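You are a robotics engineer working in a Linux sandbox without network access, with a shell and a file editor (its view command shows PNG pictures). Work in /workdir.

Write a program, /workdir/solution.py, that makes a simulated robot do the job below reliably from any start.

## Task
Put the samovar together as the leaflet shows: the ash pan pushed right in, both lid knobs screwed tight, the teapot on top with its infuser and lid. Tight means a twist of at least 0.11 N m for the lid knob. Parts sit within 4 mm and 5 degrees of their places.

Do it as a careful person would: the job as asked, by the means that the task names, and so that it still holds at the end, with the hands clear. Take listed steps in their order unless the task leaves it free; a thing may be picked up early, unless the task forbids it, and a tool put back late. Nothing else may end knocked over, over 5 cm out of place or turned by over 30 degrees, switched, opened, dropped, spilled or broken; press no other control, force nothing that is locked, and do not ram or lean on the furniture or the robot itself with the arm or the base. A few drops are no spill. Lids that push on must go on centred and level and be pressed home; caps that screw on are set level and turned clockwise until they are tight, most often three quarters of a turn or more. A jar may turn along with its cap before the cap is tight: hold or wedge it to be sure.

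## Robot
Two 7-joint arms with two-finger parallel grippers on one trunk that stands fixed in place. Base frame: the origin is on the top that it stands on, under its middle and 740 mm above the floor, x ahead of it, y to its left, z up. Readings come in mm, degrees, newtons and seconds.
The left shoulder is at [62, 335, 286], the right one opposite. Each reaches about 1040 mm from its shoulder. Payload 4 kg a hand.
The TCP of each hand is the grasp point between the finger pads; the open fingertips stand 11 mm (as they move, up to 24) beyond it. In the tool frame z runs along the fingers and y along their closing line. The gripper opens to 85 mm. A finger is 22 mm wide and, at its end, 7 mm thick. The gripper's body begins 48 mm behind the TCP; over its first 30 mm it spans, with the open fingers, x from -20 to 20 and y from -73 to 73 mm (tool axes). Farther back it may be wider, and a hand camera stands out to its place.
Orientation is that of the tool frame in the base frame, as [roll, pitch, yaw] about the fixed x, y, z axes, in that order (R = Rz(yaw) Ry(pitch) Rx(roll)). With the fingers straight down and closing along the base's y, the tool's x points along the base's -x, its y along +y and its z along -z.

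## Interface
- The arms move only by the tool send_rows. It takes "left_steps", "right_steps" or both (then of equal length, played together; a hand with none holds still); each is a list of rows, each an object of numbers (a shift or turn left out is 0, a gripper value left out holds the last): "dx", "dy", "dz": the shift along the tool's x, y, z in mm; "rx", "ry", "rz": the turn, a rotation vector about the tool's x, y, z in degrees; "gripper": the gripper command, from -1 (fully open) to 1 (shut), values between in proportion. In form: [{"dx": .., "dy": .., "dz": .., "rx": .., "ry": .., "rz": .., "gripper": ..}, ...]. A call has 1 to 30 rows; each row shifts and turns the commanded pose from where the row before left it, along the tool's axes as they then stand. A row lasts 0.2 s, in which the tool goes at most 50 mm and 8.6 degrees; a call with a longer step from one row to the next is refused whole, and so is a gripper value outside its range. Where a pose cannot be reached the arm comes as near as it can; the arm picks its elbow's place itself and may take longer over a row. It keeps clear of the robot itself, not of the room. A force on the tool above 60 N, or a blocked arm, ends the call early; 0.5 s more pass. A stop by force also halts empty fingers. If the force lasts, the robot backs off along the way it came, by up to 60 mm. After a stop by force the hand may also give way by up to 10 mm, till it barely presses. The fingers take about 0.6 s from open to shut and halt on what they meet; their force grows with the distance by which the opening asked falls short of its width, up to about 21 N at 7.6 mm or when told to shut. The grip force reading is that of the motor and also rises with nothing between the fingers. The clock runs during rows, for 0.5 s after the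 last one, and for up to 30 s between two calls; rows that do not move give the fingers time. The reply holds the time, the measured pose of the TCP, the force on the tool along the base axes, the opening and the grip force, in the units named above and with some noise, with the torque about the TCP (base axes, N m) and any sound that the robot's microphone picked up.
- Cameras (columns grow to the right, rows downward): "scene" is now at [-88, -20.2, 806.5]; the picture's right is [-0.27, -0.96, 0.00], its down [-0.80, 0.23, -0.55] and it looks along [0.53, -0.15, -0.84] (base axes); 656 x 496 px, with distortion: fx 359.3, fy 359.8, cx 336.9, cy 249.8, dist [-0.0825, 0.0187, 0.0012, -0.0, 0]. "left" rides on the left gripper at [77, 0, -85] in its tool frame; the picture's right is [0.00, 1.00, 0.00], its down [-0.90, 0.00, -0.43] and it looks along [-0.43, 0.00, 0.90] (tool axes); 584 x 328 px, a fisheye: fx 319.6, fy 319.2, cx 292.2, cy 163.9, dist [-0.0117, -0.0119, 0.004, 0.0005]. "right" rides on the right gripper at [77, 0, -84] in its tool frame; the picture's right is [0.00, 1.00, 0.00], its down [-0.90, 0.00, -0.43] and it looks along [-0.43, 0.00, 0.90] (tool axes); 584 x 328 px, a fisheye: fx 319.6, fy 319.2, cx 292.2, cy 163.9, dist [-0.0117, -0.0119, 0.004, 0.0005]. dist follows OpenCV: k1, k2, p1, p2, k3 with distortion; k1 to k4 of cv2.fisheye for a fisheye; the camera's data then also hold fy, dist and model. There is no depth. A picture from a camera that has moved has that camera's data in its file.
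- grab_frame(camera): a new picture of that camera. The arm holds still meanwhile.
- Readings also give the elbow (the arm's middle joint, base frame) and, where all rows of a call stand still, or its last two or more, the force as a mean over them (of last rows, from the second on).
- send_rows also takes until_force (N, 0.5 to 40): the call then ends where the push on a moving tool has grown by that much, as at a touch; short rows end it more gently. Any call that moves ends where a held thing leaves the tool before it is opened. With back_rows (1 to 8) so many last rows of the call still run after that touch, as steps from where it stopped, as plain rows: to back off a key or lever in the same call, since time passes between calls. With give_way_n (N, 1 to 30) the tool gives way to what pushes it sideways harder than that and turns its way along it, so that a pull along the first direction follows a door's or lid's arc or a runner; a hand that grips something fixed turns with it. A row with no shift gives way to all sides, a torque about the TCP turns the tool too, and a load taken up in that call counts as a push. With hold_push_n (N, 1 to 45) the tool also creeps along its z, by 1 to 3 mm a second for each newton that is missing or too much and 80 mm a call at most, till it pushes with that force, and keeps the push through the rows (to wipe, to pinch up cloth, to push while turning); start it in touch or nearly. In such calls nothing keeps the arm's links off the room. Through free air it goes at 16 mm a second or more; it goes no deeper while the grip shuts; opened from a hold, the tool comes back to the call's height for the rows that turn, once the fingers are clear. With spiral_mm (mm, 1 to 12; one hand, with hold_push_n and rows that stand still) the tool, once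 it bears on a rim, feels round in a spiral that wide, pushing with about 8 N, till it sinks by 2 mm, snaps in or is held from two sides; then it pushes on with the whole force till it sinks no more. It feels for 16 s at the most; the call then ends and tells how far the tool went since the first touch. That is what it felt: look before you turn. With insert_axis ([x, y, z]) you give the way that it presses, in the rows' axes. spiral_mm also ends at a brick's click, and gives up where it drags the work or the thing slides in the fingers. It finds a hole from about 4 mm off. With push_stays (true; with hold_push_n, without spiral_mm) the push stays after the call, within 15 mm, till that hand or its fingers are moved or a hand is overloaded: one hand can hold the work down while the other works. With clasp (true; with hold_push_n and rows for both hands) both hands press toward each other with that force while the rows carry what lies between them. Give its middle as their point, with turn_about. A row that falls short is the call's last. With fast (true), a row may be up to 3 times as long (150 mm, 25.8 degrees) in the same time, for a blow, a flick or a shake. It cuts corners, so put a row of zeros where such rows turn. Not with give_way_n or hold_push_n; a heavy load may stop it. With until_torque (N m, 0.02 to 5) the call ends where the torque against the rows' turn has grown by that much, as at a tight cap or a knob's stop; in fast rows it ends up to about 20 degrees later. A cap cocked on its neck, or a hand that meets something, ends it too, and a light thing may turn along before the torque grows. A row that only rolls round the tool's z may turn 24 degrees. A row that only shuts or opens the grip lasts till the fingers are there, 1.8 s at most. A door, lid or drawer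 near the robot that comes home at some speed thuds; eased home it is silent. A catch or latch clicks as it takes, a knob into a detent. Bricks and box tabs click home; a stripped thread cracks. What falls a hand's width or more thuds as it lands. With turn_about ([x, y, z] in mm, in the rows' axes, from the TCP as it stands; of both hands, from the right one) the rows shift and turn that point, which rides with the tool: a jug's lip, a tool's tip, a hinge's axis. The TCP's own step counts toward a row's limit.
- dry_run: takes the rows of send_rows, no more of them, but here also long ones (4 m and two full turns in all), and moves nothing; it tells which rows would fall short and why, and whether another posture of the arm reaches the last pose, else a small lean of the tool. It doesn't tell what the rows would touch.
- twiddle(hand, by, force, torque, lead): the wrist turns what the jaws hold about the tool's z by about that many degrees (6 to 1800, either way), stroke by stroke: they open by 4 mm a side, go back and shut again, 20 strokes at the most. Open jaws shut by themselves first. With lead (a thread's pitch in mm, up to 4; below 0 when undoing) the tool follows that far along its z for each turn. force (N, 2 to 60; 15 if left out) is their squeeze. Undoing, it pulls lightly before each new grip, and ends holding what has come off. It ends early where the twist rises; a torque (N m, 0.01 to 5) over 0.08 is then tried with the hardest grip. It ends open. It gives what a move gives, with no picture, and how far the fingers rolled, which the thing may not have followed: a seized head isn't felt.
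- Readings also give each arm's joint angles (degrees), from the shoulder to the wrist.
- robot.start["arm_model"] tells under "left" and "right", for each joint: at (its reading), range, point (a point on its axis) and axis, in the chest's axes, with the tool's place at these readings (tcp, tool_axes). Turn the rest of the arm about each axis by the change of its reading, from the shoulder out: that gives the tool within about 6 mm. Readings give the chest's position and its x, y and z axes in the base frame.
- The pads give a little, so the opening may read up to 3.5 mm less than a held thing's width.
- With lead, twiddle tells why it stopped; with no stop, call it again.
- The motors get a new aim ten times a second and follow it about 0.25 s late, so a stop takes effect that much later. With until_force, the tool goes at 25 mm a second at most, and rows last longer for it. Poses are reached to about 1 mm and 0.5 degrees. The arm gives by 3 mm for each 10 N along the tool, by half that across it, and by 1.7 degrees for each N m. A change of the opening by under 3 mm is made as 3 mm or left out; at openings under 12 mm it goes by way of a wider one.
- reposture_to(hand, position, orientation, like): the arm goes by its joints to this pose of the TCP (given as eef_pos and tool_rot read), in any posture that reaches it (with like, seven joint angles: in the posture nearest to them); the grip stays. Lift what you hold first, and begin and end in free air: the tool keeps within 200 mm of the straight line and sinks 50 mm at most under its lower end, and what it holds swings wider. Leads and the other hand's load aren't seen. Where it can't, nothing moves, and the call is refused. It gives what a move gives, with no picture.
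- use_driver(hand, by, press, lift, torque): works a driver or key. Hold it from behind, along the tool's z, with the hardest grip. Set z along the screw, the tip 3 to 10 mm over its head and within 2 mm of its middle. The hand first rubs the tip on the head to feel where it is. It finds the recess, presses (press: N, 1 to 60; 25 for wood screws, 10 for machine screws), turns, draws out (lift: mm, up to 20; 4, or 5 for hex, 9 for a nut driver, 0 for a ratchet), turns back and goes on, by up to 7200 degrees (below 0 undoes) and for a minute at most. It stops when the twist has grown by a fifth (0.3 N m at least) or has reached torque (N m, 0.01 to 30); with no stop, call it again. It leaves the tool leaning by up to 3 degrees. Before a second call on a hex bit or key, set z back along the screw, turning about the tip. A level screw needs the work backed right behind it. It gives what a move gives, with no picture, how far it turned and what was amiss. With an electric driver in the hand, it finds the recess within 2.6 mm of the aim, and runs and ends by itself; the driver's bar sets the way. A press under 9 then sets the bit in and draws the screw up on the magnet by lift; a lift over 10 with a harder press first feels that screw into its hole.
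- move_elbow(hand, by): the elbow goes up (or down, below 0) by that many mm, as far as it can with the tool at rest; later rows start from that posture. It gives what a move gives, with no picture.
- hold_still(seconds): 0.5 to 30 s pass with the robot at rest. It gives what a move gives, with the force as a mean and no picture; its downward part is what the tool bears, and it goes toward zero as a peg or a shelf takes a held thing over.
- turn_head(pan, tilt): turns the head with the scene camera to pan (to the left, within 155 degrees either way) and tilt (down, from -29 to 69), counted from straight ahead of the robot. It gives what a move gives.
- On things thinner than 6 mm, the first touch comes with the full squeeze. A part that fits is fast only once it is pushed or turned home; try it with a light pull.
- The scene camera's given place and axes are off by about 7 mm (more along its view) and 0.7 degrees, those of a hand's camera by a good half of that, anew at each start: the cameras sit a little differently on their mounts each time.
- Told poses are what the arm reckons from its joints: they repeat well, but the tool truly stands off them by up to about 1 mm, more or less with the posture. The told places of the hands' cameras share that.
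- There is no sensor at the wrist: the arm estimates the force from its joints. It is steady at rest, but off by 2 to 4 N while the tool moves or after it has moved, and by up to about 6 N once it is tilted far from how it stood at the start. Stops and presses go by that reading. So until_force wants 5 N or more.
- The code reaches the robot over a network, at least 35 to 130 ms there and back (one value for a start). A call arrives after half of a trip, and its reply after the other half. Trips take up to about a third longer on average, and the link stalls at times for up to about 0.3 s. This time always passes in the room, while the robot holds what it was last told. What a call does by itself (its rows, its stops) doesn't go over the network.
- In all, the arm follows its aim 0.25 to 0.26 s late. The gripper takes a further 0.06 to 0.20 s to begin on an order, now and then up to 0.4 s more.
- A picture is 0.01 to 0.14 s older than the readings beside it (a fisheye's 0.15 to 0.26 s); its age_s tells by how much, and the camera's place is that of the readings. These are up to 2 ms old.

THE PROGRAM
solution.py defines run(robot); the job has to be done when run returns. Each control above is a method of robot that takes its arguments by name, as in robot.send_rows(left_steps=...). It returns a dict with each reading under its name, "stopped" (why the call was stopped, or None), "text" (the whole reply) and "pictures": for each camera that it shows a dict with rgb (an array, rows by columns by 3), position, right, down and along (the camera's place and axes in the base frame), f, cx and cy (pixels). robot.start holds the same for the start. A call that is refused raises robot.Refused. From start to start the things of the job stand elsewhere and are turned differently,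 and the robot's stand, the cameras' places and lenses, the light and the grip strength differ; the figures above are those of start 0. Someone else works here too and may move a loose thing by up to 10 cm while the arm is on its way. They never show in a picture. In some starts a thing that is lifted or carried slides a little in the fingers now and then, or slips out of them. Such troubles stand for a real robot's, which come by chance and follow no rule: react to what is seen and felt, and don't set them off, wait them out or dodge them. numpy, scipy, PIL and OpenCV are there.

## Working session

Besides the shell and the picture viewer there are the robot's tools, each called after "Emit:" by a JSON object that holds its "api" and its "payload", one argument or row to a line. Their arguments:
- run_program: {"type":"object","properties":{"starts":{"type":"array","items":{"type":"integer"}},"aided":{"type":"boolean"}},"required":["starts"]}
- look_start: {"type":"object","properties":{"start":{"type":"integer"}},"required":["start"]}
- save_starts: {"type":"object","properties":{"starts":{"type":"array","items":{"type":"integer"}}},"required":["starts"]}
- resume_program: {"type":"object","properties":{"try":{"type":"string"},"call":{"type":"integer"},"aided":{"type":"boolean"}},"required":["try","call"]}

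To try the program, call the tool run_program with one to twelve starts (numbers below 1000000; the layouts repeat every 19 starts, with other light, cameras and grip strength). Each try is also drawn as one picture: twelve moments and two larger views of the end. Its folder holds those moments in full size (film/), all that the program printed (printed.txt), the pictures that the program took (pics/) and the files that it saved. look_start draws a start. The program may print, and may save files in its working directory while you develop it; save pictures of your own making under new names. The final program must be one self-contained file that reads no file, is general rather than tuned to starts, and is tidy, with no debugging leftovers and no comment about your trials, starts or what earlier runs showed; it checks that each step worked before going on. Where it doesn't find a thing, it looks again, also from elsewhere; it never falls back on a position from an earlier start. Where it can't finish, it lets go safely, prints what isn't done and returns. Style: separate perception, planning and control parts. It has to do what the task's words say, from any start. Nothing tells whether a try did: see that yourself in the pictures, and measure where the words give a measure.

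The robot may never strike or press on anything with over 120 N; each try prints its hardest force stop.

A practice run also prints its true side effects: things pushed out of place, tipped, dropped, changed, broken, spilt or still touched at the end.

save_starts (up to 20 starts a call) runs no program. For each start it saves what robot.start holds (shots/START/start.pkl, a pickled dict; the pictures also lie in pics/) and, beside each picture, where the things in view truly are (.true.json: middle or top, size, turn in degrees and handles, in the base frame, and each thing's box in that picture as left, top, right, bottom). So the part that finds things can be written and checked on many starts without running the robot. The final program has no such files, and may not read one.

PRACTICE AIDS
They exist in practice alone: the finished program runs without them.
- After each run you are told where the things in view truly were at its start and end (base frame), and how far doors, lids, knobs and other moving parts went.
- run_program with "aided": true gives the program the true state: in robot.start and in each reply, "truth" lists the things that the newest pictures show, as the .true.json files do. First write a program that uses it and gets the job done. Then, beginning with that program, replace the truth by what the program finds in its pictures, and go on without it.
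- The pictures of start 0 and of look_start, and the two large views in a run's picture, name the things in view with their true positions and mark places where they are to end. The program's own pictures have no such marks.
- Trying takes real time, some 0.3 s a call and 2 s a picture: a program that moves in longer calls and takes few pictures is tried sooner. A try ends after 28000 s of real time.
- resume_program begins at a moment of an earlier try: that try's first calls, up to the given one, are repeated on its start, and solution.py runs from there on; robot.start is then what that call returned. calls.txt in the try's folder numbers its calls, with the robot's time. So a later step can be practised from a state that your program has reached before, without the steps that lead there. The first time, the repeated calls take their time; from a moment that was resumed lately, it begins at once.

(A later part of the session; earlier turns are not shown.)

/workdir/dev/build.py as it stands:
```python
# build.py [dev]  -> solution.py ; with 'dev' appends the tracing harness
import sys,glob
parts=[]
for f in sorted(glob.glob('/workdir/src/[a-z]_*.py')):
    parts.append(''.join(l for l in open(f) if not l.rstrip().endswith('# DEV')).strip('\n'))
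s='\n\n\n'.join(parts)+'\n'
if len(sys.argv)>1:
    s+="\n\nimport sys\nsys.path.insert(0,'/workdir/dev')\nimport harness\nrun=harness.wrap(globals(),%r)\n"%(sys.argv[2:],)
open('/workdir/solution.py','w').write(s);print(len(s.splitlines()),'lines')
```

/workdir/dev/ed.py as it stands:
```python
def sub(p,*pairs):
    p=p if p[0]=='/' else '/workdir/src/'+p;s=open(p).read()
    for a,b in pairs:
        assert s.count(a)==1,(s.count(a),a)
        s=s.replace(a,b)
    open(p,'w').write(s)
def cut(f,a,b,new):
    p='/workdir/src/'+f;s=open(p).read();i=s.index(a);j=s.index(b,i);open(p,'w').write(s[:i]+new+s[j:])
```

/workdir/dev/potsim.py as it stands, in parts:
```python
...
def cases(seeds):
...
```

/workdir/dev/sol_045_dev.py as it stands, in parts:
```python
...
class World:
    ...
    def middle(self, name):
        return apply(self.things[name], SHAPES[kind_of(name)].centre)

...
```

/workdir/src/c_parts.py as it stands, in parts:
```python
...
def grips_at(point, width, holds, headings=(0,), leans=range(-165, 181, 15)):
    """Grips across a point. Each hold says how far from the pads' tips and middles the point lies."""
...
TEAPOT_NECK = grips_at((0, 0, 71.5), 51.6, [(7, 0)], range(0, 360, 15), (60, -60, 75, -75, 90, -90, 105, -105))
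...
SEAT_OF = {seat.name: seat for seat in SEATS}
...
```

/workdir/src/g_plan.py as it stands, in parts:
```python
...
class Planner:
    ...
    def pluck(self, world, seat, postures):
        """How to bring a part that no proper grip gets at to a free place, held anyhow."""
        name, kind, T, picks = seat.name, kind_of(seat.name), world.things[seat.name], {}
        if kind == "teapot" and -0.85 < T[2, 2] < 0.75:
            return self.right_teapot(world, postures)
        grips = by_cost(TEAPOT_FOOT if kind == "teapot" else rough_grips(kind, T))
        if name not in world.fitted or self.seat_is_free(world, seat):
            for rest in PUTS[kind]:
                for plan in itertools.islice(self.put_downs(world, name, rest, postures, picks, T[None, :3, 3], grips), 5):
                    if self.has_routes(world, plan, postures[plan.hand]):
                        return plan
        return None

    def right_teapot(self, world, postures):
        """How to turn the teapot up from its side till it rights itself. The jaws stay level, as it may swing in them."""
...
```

```bash
cd /workdir && cat src/c_parts.py; cat dev/potsim.py; cat dev/topple.py
```

```text
from b_shape import *  # DEV


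def boiler_shape():
    s = Shape()
    s.box((-70, -70, 10.4), (-23.1, 70, 45.8), BRASS).box((23.1, -70, 10.4), (70, 70, 45.8), BRASS)
    s.box((-70, -70, 10.4), (70, 70, 14.4), BRASS).box((-70, -70, 38.8), (70, 70, 45.8), BRASS)
    s.box((-23.1, -69.8, 14.4), (23.1, 69, 38.8), HOLLOW).box((-70, 69, 10.4), (70, 70, 45.8), BRASS)
    for x in (-58, -46, -34.2, 34.2, 46, 58):
        s.lathe([(4.8, 0, BLACK), (0, 0, BLACK)], (x, -70.1, 25.8), Y)
    for x, y in itertools.product((-54, 54), repeat=2):
        s.lathe([(8, 0, BLACK), (8, 10.4, BLACK)], (x, y, 0))
    s.lathe([(50.3, 45.8, COPPER), (66, 54.3, COPPER), (72.5, 72.6, COPPER), (72.7, 139, COPPER), (71.2, 160.1, COPPER),
             (68, 160.1, IRON), (68, 70, IRON), (56.1, 54.6, STEEL), (22.3, 54.6, IRON), (22.3, 180, STEEL),
             (20.1, 180, HOLLOW), (20.1, 60, HOLLOW), (0, 60, HOLLOW)])
    s.moat = MOAT
    s.tube([(-69, 0, 72.2), (-120, 0, 72.2)], [6.9, 6.9], BRASS)
    s.lathe([(0, 59.8, BRASS), (10.8, 59.8, BRASS), (10.8, 86, BRASS), (5.9, 86, HOLLOW), (5.9, 79.7, HOLLOW),
             (0, 79.7, HOLLOW)], (-120, 0, 0))
    return s.tube([(-126, 0, 72.2), (-146.5, 0, 71.7), (-150.3, 0, 66.4), (-152.1, 0, 50.3)], [4.9] * 4, BRASS)


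def pan_shape():
    s = Shape().box((-22, 0, 0.3), (22, 57.2, 2.3), BLACK).box((-19.5, 57.2, 1.6), (19.5, 62.7, 19.1), BLACK)
    for low, high in ((-22, 0), (-19.7, 57.2)), ((19.7, 0), (22, 57.2)), ((-22, 54.5), (22, 57.2)), ((-22, 0), (22, 3)):
        s.box((*low, 0.3), (*high, 20.8), BLACK)
    return s.box((-29, -2, 0), (29, 0, 27.8), BRASS).box((-6.8, -41.7, 8.4), (6.8, -2, 21.7), BROWN)


def handle_shape():
    s = Shape().lathe([(0, 0, BRASS), (4, 0, BRASS), (4.7, 1.9, BRASS), (4.7, 20.4, BRASS), (8, 20.4, BRASS),
                       (8, 22.8, BRASS), (4, 22.8, BRASS), (4, 26.6, BRASS)])
    return s.rounded_box((-4.1, -14.7, 25.6), (4.1, 14.7, 46.9), 2.5, BROWN)


def lid_shape():
    s = Shape().lathe([(64.6, 0, COPPER), (64.6, 5.9, COPPER), (72.2, 5.9, COPPER), (72.2, 8.8, COPPER),
                       (27.7, 15.4, COPPER), (27.7, 29.8, COPPER), (24.1, 29.8, COPPER), (24.1, 14.3, COPPER),
                       (62.6, 5.9, COPPER), (62.6, 0, COPPER), (64.6, 0, COPPER)])
    for x in (-STUD, STUD):
        s.lathe([(7, 8, BRASS), (7, 19.9, BRASS), (2.7, 19.9, BRASS), (2.7, 31.5, BRASS), (0, 31.5, BRASS)], (x, 0, 0))
    return s


def teapot_shape():
    s = Shape().lathe([(0, 0, TEAL), (24.1, 0, TEAL), (24.1, 5.4, TEAL), (32.5, 5.4, TEAL), (36.8, 14, TEAL),
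                       (41, 22.7, CREAM), (41, 32.3, TEAL), (39.7, 40, TEAL), (36.4, 47.5, TEAL), (29.5, 55.6, TEAL),
                       (25.8, 59.3, TEAL), (25.8, 71.3, CREAM), (22, 71.3, ANY), (22, 10, ANY), (0, 10, ANY)])
    s.tube([(-39, 0, 25), (-55.5, 0, 31.5), (-61, 0, 54), (-70.5, 0, 61)], [5] * 4, TEAL)
    return s.tube([(27, 0, 48.3), (55, 0, 51.8), (64.3, 0, 47.4), (67.5, 0, 35), (61.5, 0, 22.6), (35, 0, 20.2)], [4] * 6, BLACK)


def leaflet_shape():
    """The leaflet and its strut, with a margin."""
    s = Shape().box((-222, 0, -8), (222, 309, 10), CREAM, LEAFLET_FACE)
    return s.box((-222, 0, -10), (222, 272, 8), CREAM, shift(y=96.5) @ turn(X, 102))


STUD = 55.0  # from the middle of the lid
BOILER_TOP = 163.0
MOAT = 22.3, 68.0, 68.0  # the water space round the boiler's chimney
LEAFLET_FACE = shift(y=-96.5) @ turn(X, 62)
BLOCK = np.array([80, 22, 15.2])
TABLE_DEPTH = 860.0
SHAPES = dict(
    boiler=boiler_shape(), pan=pan_shape(), handle=handle_shape(), lid=lid_shape(), teapot=teapot_shape(),
    leaflet=leaflet_shape(),
    insert=Shape().lathe([(0, 0, IRON), (16.5, 0, IRON), (18.1, 2.8, IRON), (18.1, 90, IRON), (22.5, 90, IRON),
                          (22.5, 100.4, IRON), (21.2, 102, IRON), (15, 102, HOLLOW), (15, 5, HOLLOW), (0, 5, HOLLOW)]),
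    knob=Shape().lathe([(0, 8, HOLLOW), (3.5, 8, HOLLOW), (3.5, 0, BRASS), (8.4, 0, BRASS), (8.4, 11.4, BLACK),
                        (10.8, 14.6, BLACK), (10.8, 28.4, BLACK), (8.1, 32.8, BLACK), (0, 32.8, BLACK)]),
    ring=Shape().lathe([(24.5, 0, BRASS), (28.8, 0, BRASS), (28.8, 31.9, BRASS), (25.1, 31.9, BRASS), (24.5, 0, BRASS)]),
    infuser=Shape().lathe([(0, 0, STEEL), (17.4, 0, STEEL), (21, 5.8, STEEL), (21, 39, STEEL), (25.8, 39, STEEL),
                           (25.8, 50.5, STEEL), (19.1, 50.5, IRON), (19.1, 4, STEEL), (0, 4, STEEL)]),
    potlid=Shape().lathe([(0, 0, TEAL), (18, 0, TEAL), (18, 6, TEAL), (26, 6, TEAL), (26, 7.6, TEAL),
                          (17.2, 12, TEAL), (7.4, 13.8, BLACK), (7.4, 27.2, BLACK), (5, 30.3, BLACK), (0, 30.3, BLACK)]),
    block=Shape().box(BLOCK * (-1, -1, 0), BLOCK, WOOD).lathe(
        [(9.8, 15.2, WOOD), (9.8, 30, WOOD), (5.6, 30, BROWN), (5.6, 17, BROWN), (0, 17, BROWN)], (-56, 0, 0)),
    mast=Shape().tube([(0, 0, 0), (0, 0, 42)], [52, 52], ANY).box((-130, -27, 42), (92, 27, 102), ANY)
    .tube([(-15, 0, 100), (-160, 0, 720)], [30, 30], ANY),
    foot=Shape().tube([(0, 0, 0), (0, 0, 280)], [55, 55], ANY),
    head=Shape().tube([(-110, 0, 700), (-110, 0, 900)], [90, 90], ANY),
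    wall=Shape().box((-1500, 0, 0), (1500, 400, 1500), ANY),
)
for each in SHAPES.values():
    each.done()

# How often a part looks the same in one turn about its own axis.
ROUND = 24
REPEATS = dict(boiler=1, pan=1, handle=2, insert=ROUND, lid=2, knob=ROUND, ring=ROUND, teapot=1, infuser=ROUND,
               potlid=ROUND, block=1, leaflet=1)

# The materials that give a thing away.
SIGNS = dict(boiler=[COPPER, BRASS, HOLLOW, IRON], lid=[COPPER], block=[WOOD], teapot=[TEAL], potlid=[TEAL], ring=[BRASS],
             pan=[BLACK, BROWN], insert=[IRON, HOLLOW], infuser=[IRON], knob=[BLACK, BRASS], handle=[BROWN, BRASS])

# The turns about the vertical by which a thing is easily mistaken.
FLIPS = dict(boiler=(0, 90, 180, 270), teapot=(0, 180), block=(0, 180), pan=(0, 180))

# The ways that a part can rest on the table, as turns about its x and y axes; the first is upright.
RESTS = dict(
    pan=[(0, 0), (-90, 0), (187, 0), (-90, 83), (-90, -83)], handle=[(0, 0), (0, 99), (0, 180)], insert=[(0, 0), (0, 87), (0, 180)],
    lid=[(0, 0), (180, 0)], knob=[(0, 0), (0, 90), (0, 180)], ring=[(0, 0), (0, 90)],
    teapot=[(0, 0), (105, 0), (-105, 0), (180, 0)], infuser=[(0, 0), (0, 82), (0, 180)], potlid=[(0, 0), (0, 133)],
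    boiler=[(0, 0)], block=[(0, 0)], leaflet=[(0, 0)],
)

# The ways that a part can be put down. From a tilt, the teapot's lid rights itself and the teapot sinks on its side.
PUTS = dict(RESTS, potlid=[(0, 0), (0, 25), (0, 133)], teapot=[(0, 0), (130, 0), (-130, 0), (180, 0)])


def touching(kind, R, x, y, floor=0.0):
    """The pose of a part that is so turned and touches the floor with its middle over (x, y)."""
    middle = R @ SHAPES[kind].centre
    return pose((x - middle[0], y - middle[1], floor - (SHAPES[kind].hull @ R[2]).min()), R)


def resting(kind, rest, x=0.0, y=0.0, yaw=0.0, floor=0.0):
    return touching(kind, rotation(Z, yaw) @ rotation(Y, rest[1]) @ rotation(X, rest[0]), x, y, floor)


def all_rests(kind):
    """Ways to rest that are spread evenly over all that a part can take when it leans on something."""
    if REPEATS[kind] == ROUND:
        return [(0, tilt) for tilt in range(20, 161, 28)]
    return [(137.5 * i, float(np.degrees(np.arcsin(s)))) for i, s in enumerate(np.linspace(0.97, -0.97, 40)[:40 // REPEATS[kind]])]


def alike(kind, T):
    """All poses in which the part looks and works as it does at T."""
    return np.array([T @ turn(Z, 360 * i / REPEATS[kind]) for i in range(REPEATS[kind])])


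def nearest_alike(kind, T, near):
    """Of the poses in which the part looks and works as it does at T, the one that is turned most like near."""
    if REPEATS[kind] == ROUND:
        return pose(T[:3, 3], swing(near[:3, 2], T[:3, 2]) @ near[:3, :3])
    return min(alike(kind, T), key=lambda each: gap(each, near)[1])


def finger_tip(opening):
    """How far the fingertips stand beyond the TCP."""
    return np.sqrt(57.0 ** 2 - (opening / 2 - 6.2) ** 2) - 33.0


# The straight edges of a pad that its hand's camera sees, from the middle of its inner face's tip.
PAD_LINES = np.array([[(-11, 0.12, -35), (-11, 0.12, -7)], [(-5, 0, 0.13), (5, 0, 0.13)],
                      [(9.5, 1, -0.85), (9.5, 6, -0.85)], [(11, 1.8, -35), (11, 1.8, -6)],
                      [(11, 6.75, -35), (11, 6.75, -6)], [(11, 1.5, -37.22), (11, 6.5, -37.22)]])


def fingers_shape(opening):
    """What a hand's camera sees of its own gripper, in the tool's frame."""
    s, y, tip = Shape(), opening / 2, finger_tip(opening)
    for side in (1, -1):
        s.box((-11, side * y, tip - 37.5), (11, side * (y + 7), tip), BLACK)
        s.box((-9, side * (y + 7), tip - 52), (9, side * (y + 14), tip - 6), BLACK)
        s.box((-19.5, side * (y - 1), tip - 56), (19.5, side * (y + 13), tip - 38), BLACK)
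        coupler = shift(0, side * (y + 17), tip - 48) @ turn(X, side * (36 - opening / 3))
        s.box((-14, -11, -45), (14, 11, 6), BLACK, coupler)
        knuckle = shift(0, side * (y + 6), tip - 45) @ turn(X, -side * np.degrees(np.arcsin((y - 6.2) / 57)))
        s.box((-20, -8, -57), (20, 8, 0), BLACK, knuckle)
    return s.done()


@dataclass(eq=False)
class Grip:
    T: np.ndarray  # the tool in the part's frame
    width: float
    lean: float  # of the tool from the part's axis
    spread: float  # the opening with which the hand comes and goes
    cost: float
    blind: bool = False  # the hand's camera can't tell how the part lies in the fingers
    give: float = 4.0  # by how much the opening may differ from the width


def lean_cost(lean):
    return abs(lean) * (0.5 if lean > 0 else 0.8)


def grips_at(point, width, holds, headings=(0,), leans=range(-165, 181, 15)):
    """Grips across a point. Each hold says how far from the pads' tips and middles the point lies."""
    found = []
    for yaw, lean, (rank, (depth, aside)) in itertools.product(headings, leans, enumerate(holds)):
        side = np.sign(np.sin(np.radians(2 * lean)).round(6))
        if side or not aside:
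            T = pose(point, rotation(Z, yaw)) @ turn(Y, 180 + lean) @ shift(aside * side, 0, depth - finger_tip(width))
            cost = 6 * rank + lean_cost(lean)
            found += [Grip(T, width, lean, width + 14, cost), Grip(T, width, lean, width + 7, cost + 20)]
    return found


def grips_by_the_ends(length):
    """Grips for a short round part that lies too close to something to be taken by its sides."""
    T = shift(z=length / 2) @ turn(X, 90) @ turn(Y, 90)
    return [Grip(T @ shift(z=depth - finger_tip(length)), length, 90, length + 10, 110) for depth in (6, 3)]


def rough_grips(kind, T):
    """Grips from all sides about the middle of a part that lies at T. It may turn as the fingers shut."""
    found = []
    for yaw, lean, depth in itertools.product(range(0, 360, 20), (0, 20, -20, 40, -40), (5, 0)):
        tool = inverse(T) @ pose(apply(T, SHAPES[kind].centre), rotation(Z, yaw)) @ turn(Y, 180 + lean)
        across = apply(inverse(tool), SHAPES[kind].hull)[:, 1]
        width = np.ptp(across)
        if width < 78:
            tool = tool @ shift(0, across.min() + width / 2, depth - finger_tip(width))
            found.append(Grip(tool, width, lean, width + 7, width + 0.3 * abs(lean) - 3 * depth, True, max(width - 6, 4)))
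    return found


def pan_grips():
    """Next to the pan's front plate, the fingers can't slip far when they push."""
    near, far = (grips_at((0, y, 15), 14, [(8, 0), (5, 0)], (90, -90)) for y in (-19, -29))
    for grip in near + far:
        grip.blind = grip.T[1, 0] < -0.3
        grip.cost += 10 * grip.blind + 30 * (grip in far)
    return near + far


def handle_grips():
    """A handle that lies flat leaves room for no more than the pads' tips or corners; upside down, it offers its pin."""
    good = grips_at((0, 0, 37), 29.3, [(8, 0), (5, 0)], leans=range(-75, 76, 15))
    scant = grips_at((0, 0, 32), 29.3, [(3, -8)], leans=(45, -45, 60, -60, 75, -75))
    scant += grips_at((0, 0, 35), 29.3, [(2.5, 0)], leans=(90, -90))
    scant += grips_at((0, 0, 5), 9.4, [(3, -5)], leans=(120, -120, 135, -135, 150, -150))
    return good + [replace(grip, cost=grip.cost + 12) for grip in scant]


# Grips on the boiler's rim, across from its slot.
RIM = [Grip(shift(0, 70.3, 152) @ turn(Z, yaw) @ turn(Y, 180 + lean) @ shift(z=10 - finger_tip(6)), 6, lean, 28, 0.3 * abs(lean))
       for yaw in (0, 180) for lean in (0, 25, -25, 50)]

# Grips for a teapot that stands on its head, and for one that lies on its side.
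TEAPOT_FOOT = grips_at((0, 0, 2), 48.2, [(2.5, 0)], (0, 180), (180,))
TEAPOT_NECK = grips_at((0, 0, 71.5), 51.6, [(7, 0)], range(0, 360, 15), (60, -60, 75, -75, 90, -90, 105, -105))

GRIPS = dict(
    pan=pan_grips(),
    handle=handle_grips(),
    insert=grips_at((0, 0, 96), 45, [(5.5, 0), (3, 0)]),
    lid=grips_at((0, 0, 23.5), 55.3, [(5.5, 0), (3, 0), (3, 4)], range(0, 180, 15), range(-60, 61, 15)),
    knob=grips_at((0, 0, 22), 21.4, [(6, 0), (6, -5), (3, -4)]) + grips_by_the_ends(32.8),
    ring=grips_at((0, 0, 19), 57.6, [(10, 0), (6, 0)]),
    teapot=grips_at((0, 0, 66.5), 51.6, [(5, 0), (3, 0)], range(0, 360, 15), range(-60, 61, 15)),
    infuser=grips_at((0, 0, 45), 51.6, [(5, 0), (3, 0)]),
    potlid=grips_at((0, 0, 22), 14.8, [(6, 0), (3.5, 0), (3, 4)]) + grips_at((0, 0, 7), 52, [(6, 0)], leans=(75, 90, -75, -90)),
)


@dataclass
class Seat:
    """Where a part belongs, in the frame of the boiler, and how it goes in."""
    name: str
    on: str
    place: tuple
    depth: float
    way: tuple = (0, 0, -1)
    thread: float = 0.0  # how far it is screwed on after it bears
    play: float = 0.0  # how far off its carrier's middle it surely goes in
    proof: float = 0.28  # how well its model must suit a picture to tell it from the empty seat


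SEATS = [
    Seat("pan", "boiler", (0, -70, 15.7), 63, (0, 1, 0)),
    Seat("handle", "boiler", (-120, 0, 66.4), 20),
    Seat("insert", "boiler", (0, 0, 90.2), 90, proof=0.42),
    Seat("lid", "boiler", (0, 0, 154.3), 22),
    Seat("knob 1", "lid", (-STUD, 0, 175.0), 12, thread=3.1),
    Seat("knob 2", "lid", (STUD, 0, 175.0), 12, thread=3.1),
    Seat("ring", "insert", (0, 0, 184.1), 7, play=1.2),
    Seat("teapot", "ring", (0, 0, 210.3), 5.7, play=0.6),
    Seat("infuser", "teapot", (0, 0, 242.9), 39, play=0.8, proof=0.47),
    Seat("potlid", "infuser", (0, 0, 287.9), 5.5, play=0.5, proof=0.54),
]
SEAT_OF = {seat.name: seat for seat in SEATS}
PLACES = {"boiler": np.eye(4), **{seat.name: pose(seat.place) for seat in SEATS}}


def kind_of(name):
    return name.split()[0]
# how often can a toppled teapot be picked / righted
from simplan import *
UPS=[(-.5,.84,-.19),(.31,.83,-.46),(0,.98,-.19),(.31,.83,-.46),(0,0,-1)]
def cases(seeds):
  for s in range(19):
    st=pickle.load(open(f'/workdir/shots/{s}/start.pkl','rb'));A=arms_of(st)
    w=world_of(s);P=Planner(A);P.choose_parks(w,{h:np.array(st[h+'_joint angles']) for h in HANDS})
    if 'teapot' not in w.things: continue
    for seat in SEATS[:7]: w.things[seat.name]=w.things['boiler']@pose(seat.place);w.fitted.add(seat.name)
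    bases=np.array([a.shoulder[:2] for a in A.values()])
    for seed in seeds:
        r=np.random.default_rng(seed*100+s)
        for _ in range(200):
            a=max(0,r.uniform(-.6,1));p=(1-a)*w.middle('teapot')+a*w.middle('boiler')+rotation(Z,360*r.random())@X*r.uniform(60,130)
            up=np.array(UPS[r.integers(5)])*(1,r.choice([-1,1]),1)
            T=touching('teapot',rotation(Z,360*r.random())@(swing(up,Z) if up[2]>-1 else rotation(X,180)),*p[:2]);pts=apply(T,SHAPES['teapot'].skin)
            if w.changed(teapot=None).room(pts,0.,table=False)>1 and w.inside_table(pts).min()>5 and cdist(pts[:,:2],bases).min()>50: break
        yield s,seed,P,w.changed(teapot=T)
if __name__=='__main__':
    def about(point,width,closing,depths):
        return [Grip(frame(point,closing,(.6,.7,.1))@turn(Z,a)@turn(X,90)@shift(z=d-finger_tip(width)),width,0,min(85,width+14),0) for a in range(0,360,15) for d in depths]
    ALT=dict(neck=TEAPOT_NECK,ends=about((0,0,35.6),71.3,Z,(0,-10)),loop=about((53,0,36),38,Z,(8,)),flat=about((58,0,36),8,Y,(10,)),
      foot=grips_at((0,0,-5),48.2,[(7,0)],range(0,360,15),(90,-90,105,-105,120,-120))+grips_at((0,0,2),48.2,[(2.5,0)],range(0,360,15),(180,))+grips_at((0,0,0),48.2,[(1.5,0)],range(0,360,15),(165,-165))+grips_at((0,0,-2),48.2,[(1.5,0)],range(0,360,15),(150,-150)),spout=about((-58,0,43),10,(-.97,0,-.24),(8,)))
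    C=Counter()
    for s,seed,P,w in cases(range(4)):
        t0=time.time();q=(w,SEAT_OF['teapot'],P.parks);p=P.pluck(*q);T=w.things['teapot'];C['n']+=1
        if p: C['ok']+=1;continue
        ok=[k for k,G in ALT.items() if any(P.grip_stance(w,h,'teapot',T[None],g,P.parks[h]) for g in G for h in HANDS)]
        C.update(ok)
        print(s,seed,w.middle('teapot').round(),T[2,:3].round(1),T[:2,2].round(1),ok,'%.0fs'%(time.time()-t0),flush=True)
    print(C)
# practice only: tips the teapot over on a free place, and ends when it has been brought over its seat again
DROPPED=[];RND=[]
def _fi(j,stance,seat):
    if not RND: RND.append(np.random.default_rng(int(abs(j.rig.robot.start['pictures']['scene']['f'])*1000)))
    r=RND[0];rig,h=j.rig,j.hand
    st=j.planner.set_down(j.world,seat.name,h,j.load.grip,rig.posture(h))
    if len(DROPPED)<3:
        DROPPED.append(seat.name);j.planner.tried.clear()
        j.travel(st.q)
        rig.line(h,rig.aims[h]@turn(X,r.choice([-1,1])*r.uniform(45,58)))
        rig.open_to(h,rig.opening(h)+25);rig.line(h,moved(rig.aims[h],60*Z));rig.open_to(h,0)
        raise Trouble('FORCED %s'%seat.name)
    j.put_down(st);j.done.add(seat.name)
Job.fit_in=_fi
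def _as(j):
    j.done=set(SEAT_OF)-{'teapot'}
    if any(succeeds(j.survey) for _ in range(3)): j.work_on()
Job.assemble=_as
World.goal=lambda w,seat:w.things['boiler']@pose(seat.place)
PATIENCE=14
```

```bash
cd /workdir && cat > /tmp/e.py <<'EOF'
from ed import *
sub('c_parts.py',('''# Grips for a teapot that stands on its head, and for one that lies on its side.
TEAPOT_FOOT = grips_at((0, 0, 2), 48.2, [(2.5, 0)], (0, 180), (180,))
''','''# Grips for a teapot that has toppled.
TEAPOT_FOOT = [grip for z, depth, leans in ((2, 2.5, [180]), (0, 1.5, [165, -165]), (-2, 1.5, [150, -150]), (-5, 7, [105, -105]))
               for grip in grips_at((0, 0, z), 48.2, [(depth, 0)], range(0, 360, 15), leans)]
'''))
sub('g_plan.py',('''        if kind == "teapot" and -0.85 < T[2, 2] < 0.75:
            return self.right_teapot(world, postures)
''','''        if kind == "teapot" and -0.85 < T[2, 2] < 0.75 and (plan := self.right_teapot(world, postures)):
            return plan
'''))
EOF
dev/py /tmp/e.py && cat > /tmp/p2.py <<'EOF'
from potsim import *
C=Counter()
for s,seed,P,w in cases(range(4)):
    t0=time.time();q=(w,SEAT_OF['teapot'],P.parks);p=P.pluck(*q);T=w.things['teapot'];C['n']+=1
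    C['ok']+=bool(p)
    if p and p.grip in TEAPOT_NECK: continue
    print(s,seed,w.middle('teapot').round(),T[2,:3].round(1),p and (p.grip.lean,(p.grip.T[:3,1]).round(1),(p.place.T@inverse(p.grip.T))[2,:3].round(1),p.pick.T[2,:3].round(1),p.place.T[2,:3].round(1)),'%.0fs'%(time.time()-t0),flush=True)
print(C)
EOF
timeout 550 dev/py /tmp/p2.py
```

```text
0 2 [ 584. -164.   39.] [ 0.3 -0.8 -0.5] (150, array([0.7, 0.7, 0. ]), array([ 0. ,  0.8, -0.6]), array([ 0.5, -0.4, -0.8]), array([-0.8,  0.5, -0.3])) 4s
1 0 [ 833. -140.   36.] [ 0.  0. -1.] (150, array([ 0.7, -0.7,  0. ]), array([ 0. ,  0.8, -0.6]), array([-0.5, -0. , -0.9]), array([-0.8, -0.5, -0.3])) 1s
1 1 [725. -73.  40.] [-0.5 -0.8 -0.2] (150, array([ 0.5, -0.9,  0. ]), array([-0. ,  0.8, -0.6]), array([ 0.6,  0.5, -0.6]), array([-0.7, -0.7, -0.4])) 10s
1 2 [819. -39.  36.] [ 0.  0. -1.] (150, array([-1. , -0.3,  0. ]), array([-0. ,  0.8, -0.6]), array([-0.5, -0. , -0.9]), array([ 0.3, -0.2, -0.9])) 1s
2 2 [480. 344.  36.] [ 0.  0. -1.] (150, array([-0.5,  0.9,  0. ]), array([ 0. ,  0.8, -0.6]), array([-0.5,  0. , -0.9]), array([ 0. ,  0.7, -0.7])) 4s
3 0 [602. 537.  36.] [ 0.  0. -1.] (150, array([-0.9, -0.5,  0. ]), array([ 0. ,  0.8, -0.6]), array([-0.5, -0. , -0.9]), array([ 0.3, -0.4, -0.9])) 6s
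4 1 [528. 411.  36.] [ 0.  0. -1.] (150, array([-0.5,  0.9,  0. ]), array([ 0. ,  0.8, -0.6]), array([-0.5,  0. , -0.9]), array([ 0. ,  0.7, -0.7])) 5s
5 0 [ 549. -125.   39.] [ 0.3 -0.8 -0.5] (-165, array([0.3, 1. , 0. ]), array([ 0. ,  0.8, -0.6]), array([ 0.6, -0.7, -0.3]), array([-0. ,  0.7, -0.7])) 29s
5 1 [ 910. -210.   40.] [ 0.   1.  -0.2] (150, array([-0.9, -0.5,  0. ]), array([ 0. ,  0.8, -0.6]), array([ 0.6, -0.5, -0.6]), array([ 0.3, -0.4, -0.9])) 2s
5 2 [454. 108.  36.] [ 0.  0. -1.] (150, array([-0.5, -0.9,  0. ]), array([-0. ,  0.8, -0.6]), array([-0.5, -0. , -0.9]), array([ 0. , -0.7, -0.7])) 7s
6 1 [415. 348.  39.] [ 0.3 -0.8 -0.5] (165, array([1. , 0.3, 0. ]), array([-0. ,  0.8, -0.6]), array([ 0.7,  0.1, -0.7]), array([-0.9,  0.2, -0.4])) 3s
6 3 [400. 352.  40.] [ 0.  -1.  -0.2] (150, array([ 0.7, -0.7,  0. ]), array([ 0. ,  0.8, -0.6]), array([ 0.5,  0.7, -0.5]), array([-0.8, -0.5, -0.3])) 1s
7 2 [597. 357.  40.] [-0.5  0.8 -0.2] (150, array([-1.,  0.,  0.]), array([ 0. ,  0.8, -0.6]), array([ 0.6,  0.5, -0.6]), array([ 0.3,  0. , -0.9])) 3s
7 3 [458. 238.  39.] [ 0.3  0.8 -0.5] (150, array([-1. ,  0.3,  0. ]), array([ 0. ,  0.8, -0.6]), array([ 0.5, -0.1, -0.8]), array([ 0.3,  0.2, -0.9])) 2s
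8 2 [499.  93.  36.] [ 0.  0. -1.] (150, array([-0.9, -0.5,  0. ]), array([ 0. ,  0.8, -0.6]), array([-0.5, -0. , -0.9]), array([ 0.3, -0.4, -0.9])) 7s
9 2 [632. 222.  36.] [ 0.  0. -1.] (150, array([-0.7, -0.7,  0. ]), array([-0. ,  0.8, -0.6]), array([-0.5, -0. , -0.9]), array([ 0.1, -0.5, -0.8])) 4s
9 3 [844. 325.  36.] [ 0.  0. -1.] (150, array([ 0.7, -0.7,  0. ]), array([ 0. ,  0.8, -0.6]), array([-0.5, -0. , -0.9]), array([-0.8, -0.5, -0.3])) 1s
10 1 [536. 299.  36.] [ 0.  0. -1.] (150, array([-0.9, -0.5,  0. ]), array([ 0. ,  0.8, -0.6]), array([-0.5, -0. , -0.9]), array([ 0.3, -0.4, -0.9])) 7s
12 1 [523. 394.  36.] [ 0.  0. -1.] (150, array([-0.5,  0.9,  0. ]), array([ 0. ,  0.8, -0.6]), array([-0.5,  0. , -0.9]), array([ 0. ,  0.7, -0.7])) 6s
15 0 [471. 266.  39.] [ 0.3 -0.8 -0.5] (-150, array([-1. ,  0.3,  0. ]), array([ 0. ,  0.8, -0.6]), array([-0.4, -0.5, -0.8]), array([ 1. ,  0.2, -0.2])) 2s
15 2 [421. 302.  36.] [ 0.  0. -1.] (150, array([-0.5, -0.9,  0. ]), array([-0. ,  0.8, -0.6]), array([-0.5, -0. , -0.9]), array([ 0. , -0.7, -0.7])) 5s
16 1 [593. 416.  36.] [ 0.  0. -1.] (150, array([-1. , -0.3,  0. ]), array([-0. ,  0.8, -0.6]), array([-0.5, -0. , -0.9]), array([ 0.3, -0.2, -0.9])) 4s
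17 0 [474. 394.  39.] [ 0.3 -0.8 -0.5] (150, array([0.7, 0.7, 0. ]), array([ 0. ,  0.8, -0.6]), array([ 0.5, -0.4, -0.8]), array([-0.8,  0.5, -0.3])) 10s
17 1 [465. 383.  36.] [ 0.  0. -1.] (150, array([-0.5, -0.9,  0. ]), array([-0. ,  0.8, -0.6]), array([-0.5, -0. , -0.9]), array([ 0. , -0.7, -0.7])) 4s
17 2 [570. 497.  36.] [ 0.  0. -1.] (165, array([-0.5,  0.9,  0. ]), array([ 0. ,  0.8, -0.6]), array([-0.3,  0. , -1. ]), array([ 0.2,  0.7, -0.7])) 9s
17 3 [673. 564.  36.] [ 0.  0. -1.] (150, array([-0.7, -0.7,  0. ]), array([-0. ,  0.8, -0.6]), array([-0.5, -0. , -0.9]), array([ 0.1, -0.5, -0.8])) 4s
18 2 [540. 476.  36.] [ 0.  0. -1.] (165, array([-0.5, -0.9,  0. ]), array([-0. ,  0.8, -0.6]), array([-0.3, -0. , -1. ]), array([ 0.2, -0.7, -0.7])) 5s
Counter({'n': 76, 'ok': 76})
```

```bash
cd /workdir && cat > /tmp/e.py <<'EOF'
from ed import *
sub('c_parts.py',('''# Grips for a teapot that has toppled.
TEAPOT_FOOT = [grip for z, depth, leans in ((2, 2.5, [180]), (0, 1.5, [165, -165]), (-2, 1.5, [150, -150]), (-5, 7, [105, -105]))
               for grip in grips_at((0, 0, z), 48.2, [(depth, 0)], range(0, 360, 15), leans)]
''','''# Grips for a teapot that has toppled. It swings least when its foot is held squarely and by the flanks.
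TEAPOT_FOOT = [replace(grip, cost=180 - abs(grip.lean) + grip.spread + 60 * abs(grip.T[0, 1]))
               for z, depth, leans in ((2, 2.5, [180]), (0, 1.5, [165, -165]), (-2, 1.5, [150, -150]))
               for grip in grips_at((0, 0, z), 48.2, [(depth, 0)], range(0, 360, 15), leans)]
'''))
EOF
dev/py /tmp/e.py && timeout 550 dev/py /tmp/p2.py | cut -c1-130; python3 dev/build.py dev /workdir/dev/topple.py
```

```text
0 2 [ 584. -164.   39.] [ 0.3 -0.8 -0.5] (-150, array([-0.5, -0.9,  0. ]), array([-0. ,  0.8, -0.6]), array([-0.4,  0.6, -0.7]), a
1 0 [ 833. -140.   36.] [ 0.  0. -1.] (150, array([0.5, 0.9, 0. ]), array([-0. ,  0.8, -0.6]), array([-0.5,  0. , -0.9]), array([-
1 1 [725. -73.  40.] [-0.5 -0.8 -0.2] (150, array([ 0.5, -0.9,  0. ]), array([-0. ,  0.8, -0.6]), array([ 0.6,  0.5, -0.6]), array
1 2 [819. -39.  36.] [ 0.  0. -1.] (-150, array([0., 1., 0.]), array([-0. ,  0.8, -0.6]), array([ 0.5,  0. , -0.9]), array([ 0.3, 
2 2 [480. 344.  36.] [ 0.  0. -1.] (180, array([0., 1., 0.]), array([ 0. ,  0.8, -0.6]), array([-0.,  0., -1.]), array([-0. ,  0.8
3 0 [602. 537.  36.] [ 0.  0. -1.] (180, array([0., 1., 0.]), array([ 0. ,  0.8, -0.6]), array([-0.,  0., -1.]), array([-0. ,  0.8
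4 1 [528. 411.  36.] [ 0.  0. -1.] (180, array([0., 1., 0.]), array([ 0. ,  0.8, -0.6]), array([-0.,  0., -1.]), array([-0. ,  0.8
5 0 [ 549. -125.   39.] [ 0.3 -0.8 -0.5] (165, array([-0., -1.,  0.]), array([ 0. ,  0.8, -0.6]), array([-0.4,  0.8, -0.4]), array
5 1 [ 910. -210.   40.] [ 0.   1.  -0.2] (-150, array([0.3, 1. , 0. ]), array([-0. ,  0.8, -0.6]), array([-0.1,  0.9, -0.3]), arra
5 2 [454. 108.  36.] [ 0.  0. -1.] (180, array([-0., -1.,  0.]), array([-0. ,  0.8, -0.6]), array([-0., -0., -1.]), array([-0. , -
6 1 [415. 348.  39.] [ 0.3 -0.8 -0.5] (180, array([0., 1., 0.]), array([ 0. ,  0.8, -0.6]), array([ 0.3, -0.8, -0.5]), array([-0. 
6 3 [400. 352.  40.] [ 0.  -1.  -0.2] (-150, array([-0.7,  0.7,  0. ]), array([ 0. ,  0.8, -0.6]), array([-0.5, -0.7, -0.5]), arra
7 2 [597. 357.  40.] [-0.5  0.8 -0.2] (150, array([-1.,  0.,  0.]), array([ 0. ,  0.8, -0.6]), array([ 0.6,  0.5, -0.6]), array([ 
7 3 [458. 238.  39.] [ 0.3  0.8 -0.5] (-150, array([ 1. , -0.3,  0. ]), array([ 0. ,  0.8, -0.6]), array([-0.5,  0.1, -0.8]), arra
8 2 [499.  93.  36.] [ 0.  0. -1.] (180, array([0., 1., 0.]), array([ 0. ,  0.8, -0.6]), array([-0.,  0., -1.]), array([-0. ,  0.8
9 2 [632. 222.  36.] [ 0.  0. -1.] (180, array([0., 1., 0.]), array([ 0. ,  0.8, -0.6]), array([-0.,  0., -1.]), array([-0. ,  0.8
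9 3 [844. 325.  36.] [ 0.  0. -1.] (-165, array([-1. , -0.3,  0. ]), array([ 0. ,  0.8, -0.6]), array([ 0.3, -0. , -1. ]), array([
10 1 [536. 299.  36.] [ 0.  0. -1.] (180, array([-0., -1.,  0.]), array([-0. ,  0.8, -0.6]), array([-0., -0., -1.]), array([-0. , 
12 1 [523. 394.  36.] [ 0.  0. -1.] (180, array([0., 1., 0.]), array([ 0. ,  0.8, -0.6]), array([-0.,  0., -1.]), array([-0. ,  0.
15 0 [471. 266.  39.] [ 0.3 -0.8 -0.5] (-150, array([-1. ,  0.3,  0. ]), array([ 0. ,  0.8, -0.6]), array([-0.4, -0.5, -0.8]), arr
15 2 [421. 302.  36.] [ 0.  0. -1.] (180, array([-0., -1.,  0.]), array([-0. ,  0.8, -0.6]), array([-0., -0., -1.]), array([-0. , 
16 1 [593. 416.  36.] [ 0.  0. -1.] (180, array([-0., -1.,  0.]), array([-0. ,  0.8, -0.6]), array([-0., -0., -1.]), array([-0. , 
17 0 [474. 394.  39.] [ 0.3 -0.8 -0.5] (150, array([0.7, 0.7, 0. ]), array([ 0. ,  0.8, -0.6]), array([ 0.5, -0.4, -0.8]), array([
17 1 [465. 383.  36.] [ 0.  0. -1.] (180, array([-0., -1.,  0.]), array([-0. ,  0.8, -0.6]), array([-0., -0., -1.]), array([-0. , 
17 2 [570. 497.  36.] [ 0.  0. -1.] (180, array([0., 1., 0.]), array([ 0. ,  0.8, -0.6]), array([-0.,  0., -1.]), array([-0. ,  0.
17 3 [673. 564.  36.] [ 0.  0. -1.] (180, array([-0., -1.,  0.]), array([-0. ,  0.8, -0.6]), array([-0., -0., -1.]), array([-0. , 
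18 2 [540. 476.  36.] [ 0.  0. -1.] (180, array([-0., -1.,  0.]), array([-0. ,  0.8, -0.6]), array([-0., -0., -1.]), array([-0. , 
Counter({'n': 76, 'ok': 76})
2948 lines
```

Emit:
{"api": "run_program", "payload": {
  "starts": [248,251,256,249],
  "aided": true
}}

```text
start 248: the program ran to its end; ended at 524 s after 187 calls; force stops 0; side effects: none; picture: runs/049_start248/film.png
truly, at the start (base frame, mm): samovar boiler middle [505.0, -115.0, 90.0], turned -90.0 degrees; ash pan middle [588.0, -300.0, 14.0], turned 2.0 degrees; tap handle middle [357.0, -365.0, 24.0], turned -137.0 degrees; charcoal insert middle [89.0, -217.0, 51.0], turned 123.0 degrees; boiler lid middle [222.0, -46.0, 16.0], turned -29.0 degrees; teapot ring middle [644.0, 61.0, 16.0], turned 14.0 degrees; enamel teapot middle [840.0, -120.0, 36.0], turned -168.0 degrees; tea infuser middle [644.0, -115.0, 26.0], turned 94.0 degrees; teapot lid middle [784.0, -283.0, 16.0], turned 149.0 degrees; lid knob middle [182.0, -349.0, 11.0], turned -71.0 degrees; lid knob middle [257.0, -255.0, 11.0], turned -99.0 degrees; samovar leaflet middle [751.0, 266.0, 133.0], turned 4.0 degrees; small parts block middle [269.0, -205.0, 15.0], turned 21.0 degrees
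truly, at the end (base frame, mm): samovar boiler middle [505.0, -115.0, 90.0], turned -90.0 degrees; ash pan middle [588.0, -300.0, 14.0], turned 2.0 degrees; tap handle middle [357.0, -365.0, 24.0], turned -137.0 degrees; charcoal insert middle [89.0, -217.0, 51.0], turned 123.0 degrees; boiler lid middle [222.0, -46.0, 16.0], turned -29.0 degrees; teapot ring middle [644.0, 61.0, 16.0], turned 14.0 degrees; enamel teapot middle [495.0, 289.0, 39.0], turned -44.0 degrees; tea infuser middle [644.0, -115.0, 26.0], turned 94.0 degrees; teapot lid middle [784.0, -283.0, 16.0], turned 149.0 degrees; lid knob middle [182.0, -349.0, 11.0], turned -71.0 degrees; lid knob middle [257.0, -255.0, 11.0], turned -99.0 degrees
44 FORCED teapot
55 there is no way to bring the teapot to its seat
67 the fingers missed the teapot
75 there is no way to bring the teapot to its seat
88 the fingers missed the teapot
98 there is no way to bring the teapot to its seat
111 the fingers missed the teapot
119 there is no way to bring the teapot to its seat
132 the fingers missed the teapot
141 there is no way to bring the teapot to its seat
153 the fingers missed the teapot
163 there is no way to bring the teapot to its seat
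175 the fingers missed the teapot
185 there is no way to bring the teapot to its seat
187 Not done: teapot
187 END real 1028 s

start 251: the program ran to its end; ended at 421 s after 201 calls; force stops 0; side effects: none; picture: runs/049_start251/film.png
truly, at the start (base frame, mm): samovar boiler middle [325.0, 202.0, 90.0], turned 46.0 degrees; ash pan middle [580.0, 89.0, 14.0], turned -125.0 degrees; tap handle middle [220.0, -15.0, 24.0], turned -149.0 degrees; charcoal insert middle [514.0, -49.0, 51.0], turned -23.0 degrees; boiler lid middle [138.0, -122.0, 16.0], turned 56.0 degrees; teapot ring middle [714.0, 192.0, 16.0], turned 125.0 degrees; enamel teapot middle [638.0, 438.0, 36.0], turned 88.0 degrees; tea infuser middle [504.0, 315.0, 26.0], turned 94.0 degrees; teapot lid middle [812.0, 306.0, 16.0], turned 21.0 degrees; lid knob middle [352.0, 1.0, 27.0], turned -95.0 degrees; lid knob middle [443.0, -16.0, 11.0], turned 41.0 degrees; samovar leaflet middle [398.0, 598.0, 133.0], turned 51.0 degrees; small parts block middle [349.0, -13.0, 15.0], turned 45.0 degrees
truly, at the end (base frame, mm): samovar boiler middle [325.0, 202.0, 90.0], turned 46.0 degrees; ash pan middle [580.0, 89.0, 14.0], turned -125.0 degrees; tap handle middle [220.0, -15.0, 24.0], turned -149.0 degrees; charcoal insert middle [514.0, -49.0, 51.0], turned -23.0 degrees; boiler lid middle [138.0, -122.0, 16.0], turned 56.0 degrees; teapot ring middle [714.0, 192.0, 16.0], turned 125.0 degrees; enamel teapot middle [125.0, 125.0, 36.0], turned -116.0 degrees; tea infuser middle [504.0, 315.0, 26.0], turned 94.0 degrees; teapot lid middle [812.0, 306.0, 16.0], turned 21.0 degrees; lid knob middle [352.0, 1.0, 27.0], turned -95.0 degrees; lid knob middle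 [443.0, -16.0, 11.0], turned 41.0 degrees; samovar leaflet middle [398.0, 598.0, 133.0], turned 51.0 degrees
44 FORCED teapot
64 FORCED teapot
70 there is no way to bring the teapot to its seat
117 FORCED teapot
125 there is no way to bring the teapot to its seat
148 the teapot is not where it was
154 there is no way to bring the teapot to its seat
201 The samovar is assembled.
201 END real 818 s

start 256: the program ran to its end; ended at 583 s after 255 calls; force stops 0; side effects: none; picture: runs/049_start256/film.png
truly, at the start (base frame, mm): samovar boiler middle [305.0, 43.0, 90.0], turned -69.0 degrees; ash pan middle [541.0, 54.0, 14.0], turned -82.0 degrees; tap handle middle [230.0, -86.0, 24.0], turned 143.0 degrees; charcoal insert middle [413.0, -110.0, 51.0], turned -40.0 degrees; boiler lid middle [73.0, -161.0, 16.0], turned -48.0 degrees; teapot ring middle [518.0, 261.0, 16.0], turned 18.0 degrees; enamel teapot middle [725.0, 276.0, 36.0], turned -99.0 degrees; tea infuser middle [695.0, 70.0, 26.0], turned 148.0 degrees; teapot lid middle [825.0, 178.0, 16.0], turned -142.0 degrees; lid knob middle [399.0, -244.0, 11.0], turned 35.0 degrees; lid knob middle [514.0, -124.0, 11.0], turned -64.0 degrees; small parts block middle [338.0, -213.0, 15.0], turned 39.0 degrees; samovar leaflet middle [382.0, 481.0, 133.0], turned 28.0 degrees
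truly, at the end (base frame, mm): samovar boiler middle [305.0, 43.0, 90.0], turned -69.0 degrees; ash pan middle [541.0, 54.0, 14.0], turned -82.0 degrees; tap handle middle [230.0, -86.0, 24.0], turned 143.0 degrees; charcoal insert middle [413.0, -110.0, 51.0], turned -40.0 degrees; boiler lid middle [73.0, -161.0, 16.0], turned -48.0 degrees; teapot ring middle [518.0, 261.0, 16.0], turned 18.0 degrees; enamel teapot middle [151.0, 125.0, 36.0], turned 0.0 degrees; tea infuser middle [695.0, 70.0, 26.0], turned 148.0 degrees; teapot lid middle [825.0, 178.0, 16.0], turned -142.0 degrees; lid knob middle [399.0, -244.0, 11.0], turned 35.0 degrees; lid knob middle [514.0, -124.0, 11.0], turned -64.0 degrees; samovar leaflet middle [382.0, 481.0, 133.0], turned 28.0 degrees
44 FORCED teapot
51 there is no way to bring the teapot to its seat
66 (left hand): the held thing left the tool; the comma
71 there is no way to bring the teapot to its seat
96 the teapot is not where it was
116 FORCED teapot
122 there is no way to bring the teapot to its seat
133 the fingers missed the teapot
145 there is no way to bring the teapot to its seat
169 the teapot is not where it was
177 there is no way to bring the teapot to its seat
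207 the left arm finds no free way
231 FORCED teapot
255 The samovar is assembled.
255 END real 1140 s

start 249: the program ran to its end; ended at 211 s after 106 calls; force stops 0; side effects: none; picture: runs/049_start249/film.png
truly, at the start (base frame, mm): samovar boiler middle [259.0, 102.0, 90.0], turned 33.0 degrees; ash pan middle [594.0, 43.0, 14.0], turned 97.0 degrees; tap handle middle [274.0, -309.0, 24.0], turned 130.0 degrees; charcoal insert middle [465.0, -7.0, 51.0], turned -38.0 degrees; boiler lid middle [108.0, -103.0, 16.0], turned 140.0 degrees; teapot ring middle [508.0, 295.0, 16.0], turned -137.0 degrees; enamel teapot middle [628.0, 424.0, 36.0], turned -148.0 degrees; tea infuser middle [664.0, 152.0, 26.0], turned -110.0 degrees; teapot lid middle [860.0, 164.0, 16.0], turned 142.0 degrees; lid knob middle [379.0, -256.0, 11.0], turned 162.0 degrees; lid knob middle [430.0, -156.0, 11.0], turned -173.0 degrees; samovar leaflet middle [379.0, 507.0, 133.0], turned 50.0 degrees; small parts block middle [321.0, -212.0, 15.0], turned 39.0 degrees
truly, at the end (base frame, mm): samovar boiler middle [259.0, 102.0, 90.0], turned 33.0 degrees; ash pan middle [603.0, 37.0, 14.0], turned 103.0 degrees; tap handle middle [274.0, -309.0, 24.0], turned 130.0 degrees; charcoal insert middle [461.0, -10.0, 51.0], turned -31.0 degrees; boiler lid middle [108.0, -103.0, 16.0], turned 140.0 degrees; teapot ring middle [515.0, 312.0, 16.0], turned -156.0 degrees; enamel teapot middle [500.0, 149.0, 36.0], turned -59.0 degrees; tea infuser middle [664.0, 152.0, 26.0], turned -110.0 degrees; teapot lid middle [860.0, 164.0, 16.0], turned 142.0 degrees; lid knob middle [379.0, -256.0, 11.0], turned 162.0 degrees; lid knob middle [430.0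, -156.0, 11.0], turned -173.0 degrees; samovar leaflet middle [379.0, 507.0, 133.0], turned 50.0 degrees
32 the teapot lies otherwise than planned
49 FORCED teapot
67 FORCED teapot
84 FORCED teapot
106 The samovar is assembled.
106 END real 397 s
```

```bash
cd /workdir && W=220 dev/log 049_start248 55 70; W=200 dev/log 049_start256 58 68;  W=200 dev/log 049_start256 126 135; python3 dev/build.py; wc solution.py; grep -n "DEV\|truth\|pickle\|open(" solution.py
```

```text
[55 t164] Trouble: there is no way to bring the teapot to its seat
[55 t164] STATE teapot
[56 t164] TAKE teapot left table [279. 183.] lean -165 w 48.2 cost 116 [62. 65. 0. 93. 52. 85. -44.] [51. 44. 0. 99. 15. 87. 114.]
[62 t186] send left at [447.3 186. 61.7] err [0.3 0.4 -0.] F [-2.7 1.9 -0.6] op 62.4 
[63 t186] measure teapot [479.7 257.6 40.3] 1.00/0.66/0.96 1.00/0.61/0.95 <teapot [-2.3 -5.4 1.3] yaw -2.5 tilt 100.3/100>
[65 t188] send left at [461.1 207.7 52.3] err [-0.1 0.3 0.2] F [-3.3 2.8 -0.9] op 62.4 
[67 t191] Trouble: the fingers missed the teapot
[68 t192] STATE teapot
[69 t192] review scene changed [] missing ['teapot']
[69 t192] LOOK AT [465. 255. 12.]
[59 t171] send left at [518.3 142.1 116.5] err [-0.2 0.3 -0.2] F [1.1 -1.4 1.1] op 62.4 
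[60 t171] measure teapot [518.9 139.9 36.6] 1.00/0.60/0.99 1.00/0.71/0.99 <teapot [-0.1 -1.1 0.6] yaw 0.2 tilt 179.6/180>
[62 t173] send left at [518.5 139.2 88.7] err [0.2 0.1 -0.1] F [-0.6 -1.7 0.] op 62.4 
[66 t178] repo left at [496.5 150.8 157.] err [281.6 -105.9 -90.2] F [1.3 -1.5 1.5] op 0.0 thud stopped (left hand): the held thing left the tool; the commanded pose (array([16., 27., -1., 108., -5., 
[66 t178] Trouble: stopped (left hand): the held thing left the tool; the commanded pose is now the measured one
[66 t178] STATE teapot
[67 t178] review scene changed ['teapot 151'] missing []
[67 t178] LOOK AT [362.3 222.2 39.47]
[128 t310] send right at [-5.5 183.4 117.1] err [0.1 -0.4 -0.2] F [1. 0. 0.6] op 62.4 
[129 t310] measure teapot [-11.1 196.4 38.6] 1.00/0.77/0.99 1.00/0.70/0.81 
[131 t312] send right at [-8.9 190.8 92.6] err [-0.5 -0.4 -0.7] F [0.7 0.8 1.] op 62.4 
[133 t316] Trouble: the fingers missed the teapot
[134 t317] STATE teapot
[135 t317] review scene changed [] missing ['teapot']
[135 t317] LOOK AT [10. 220. 12.]
2942 lines
  2942  18570 153610 solution.py
805:    def open(self):
```

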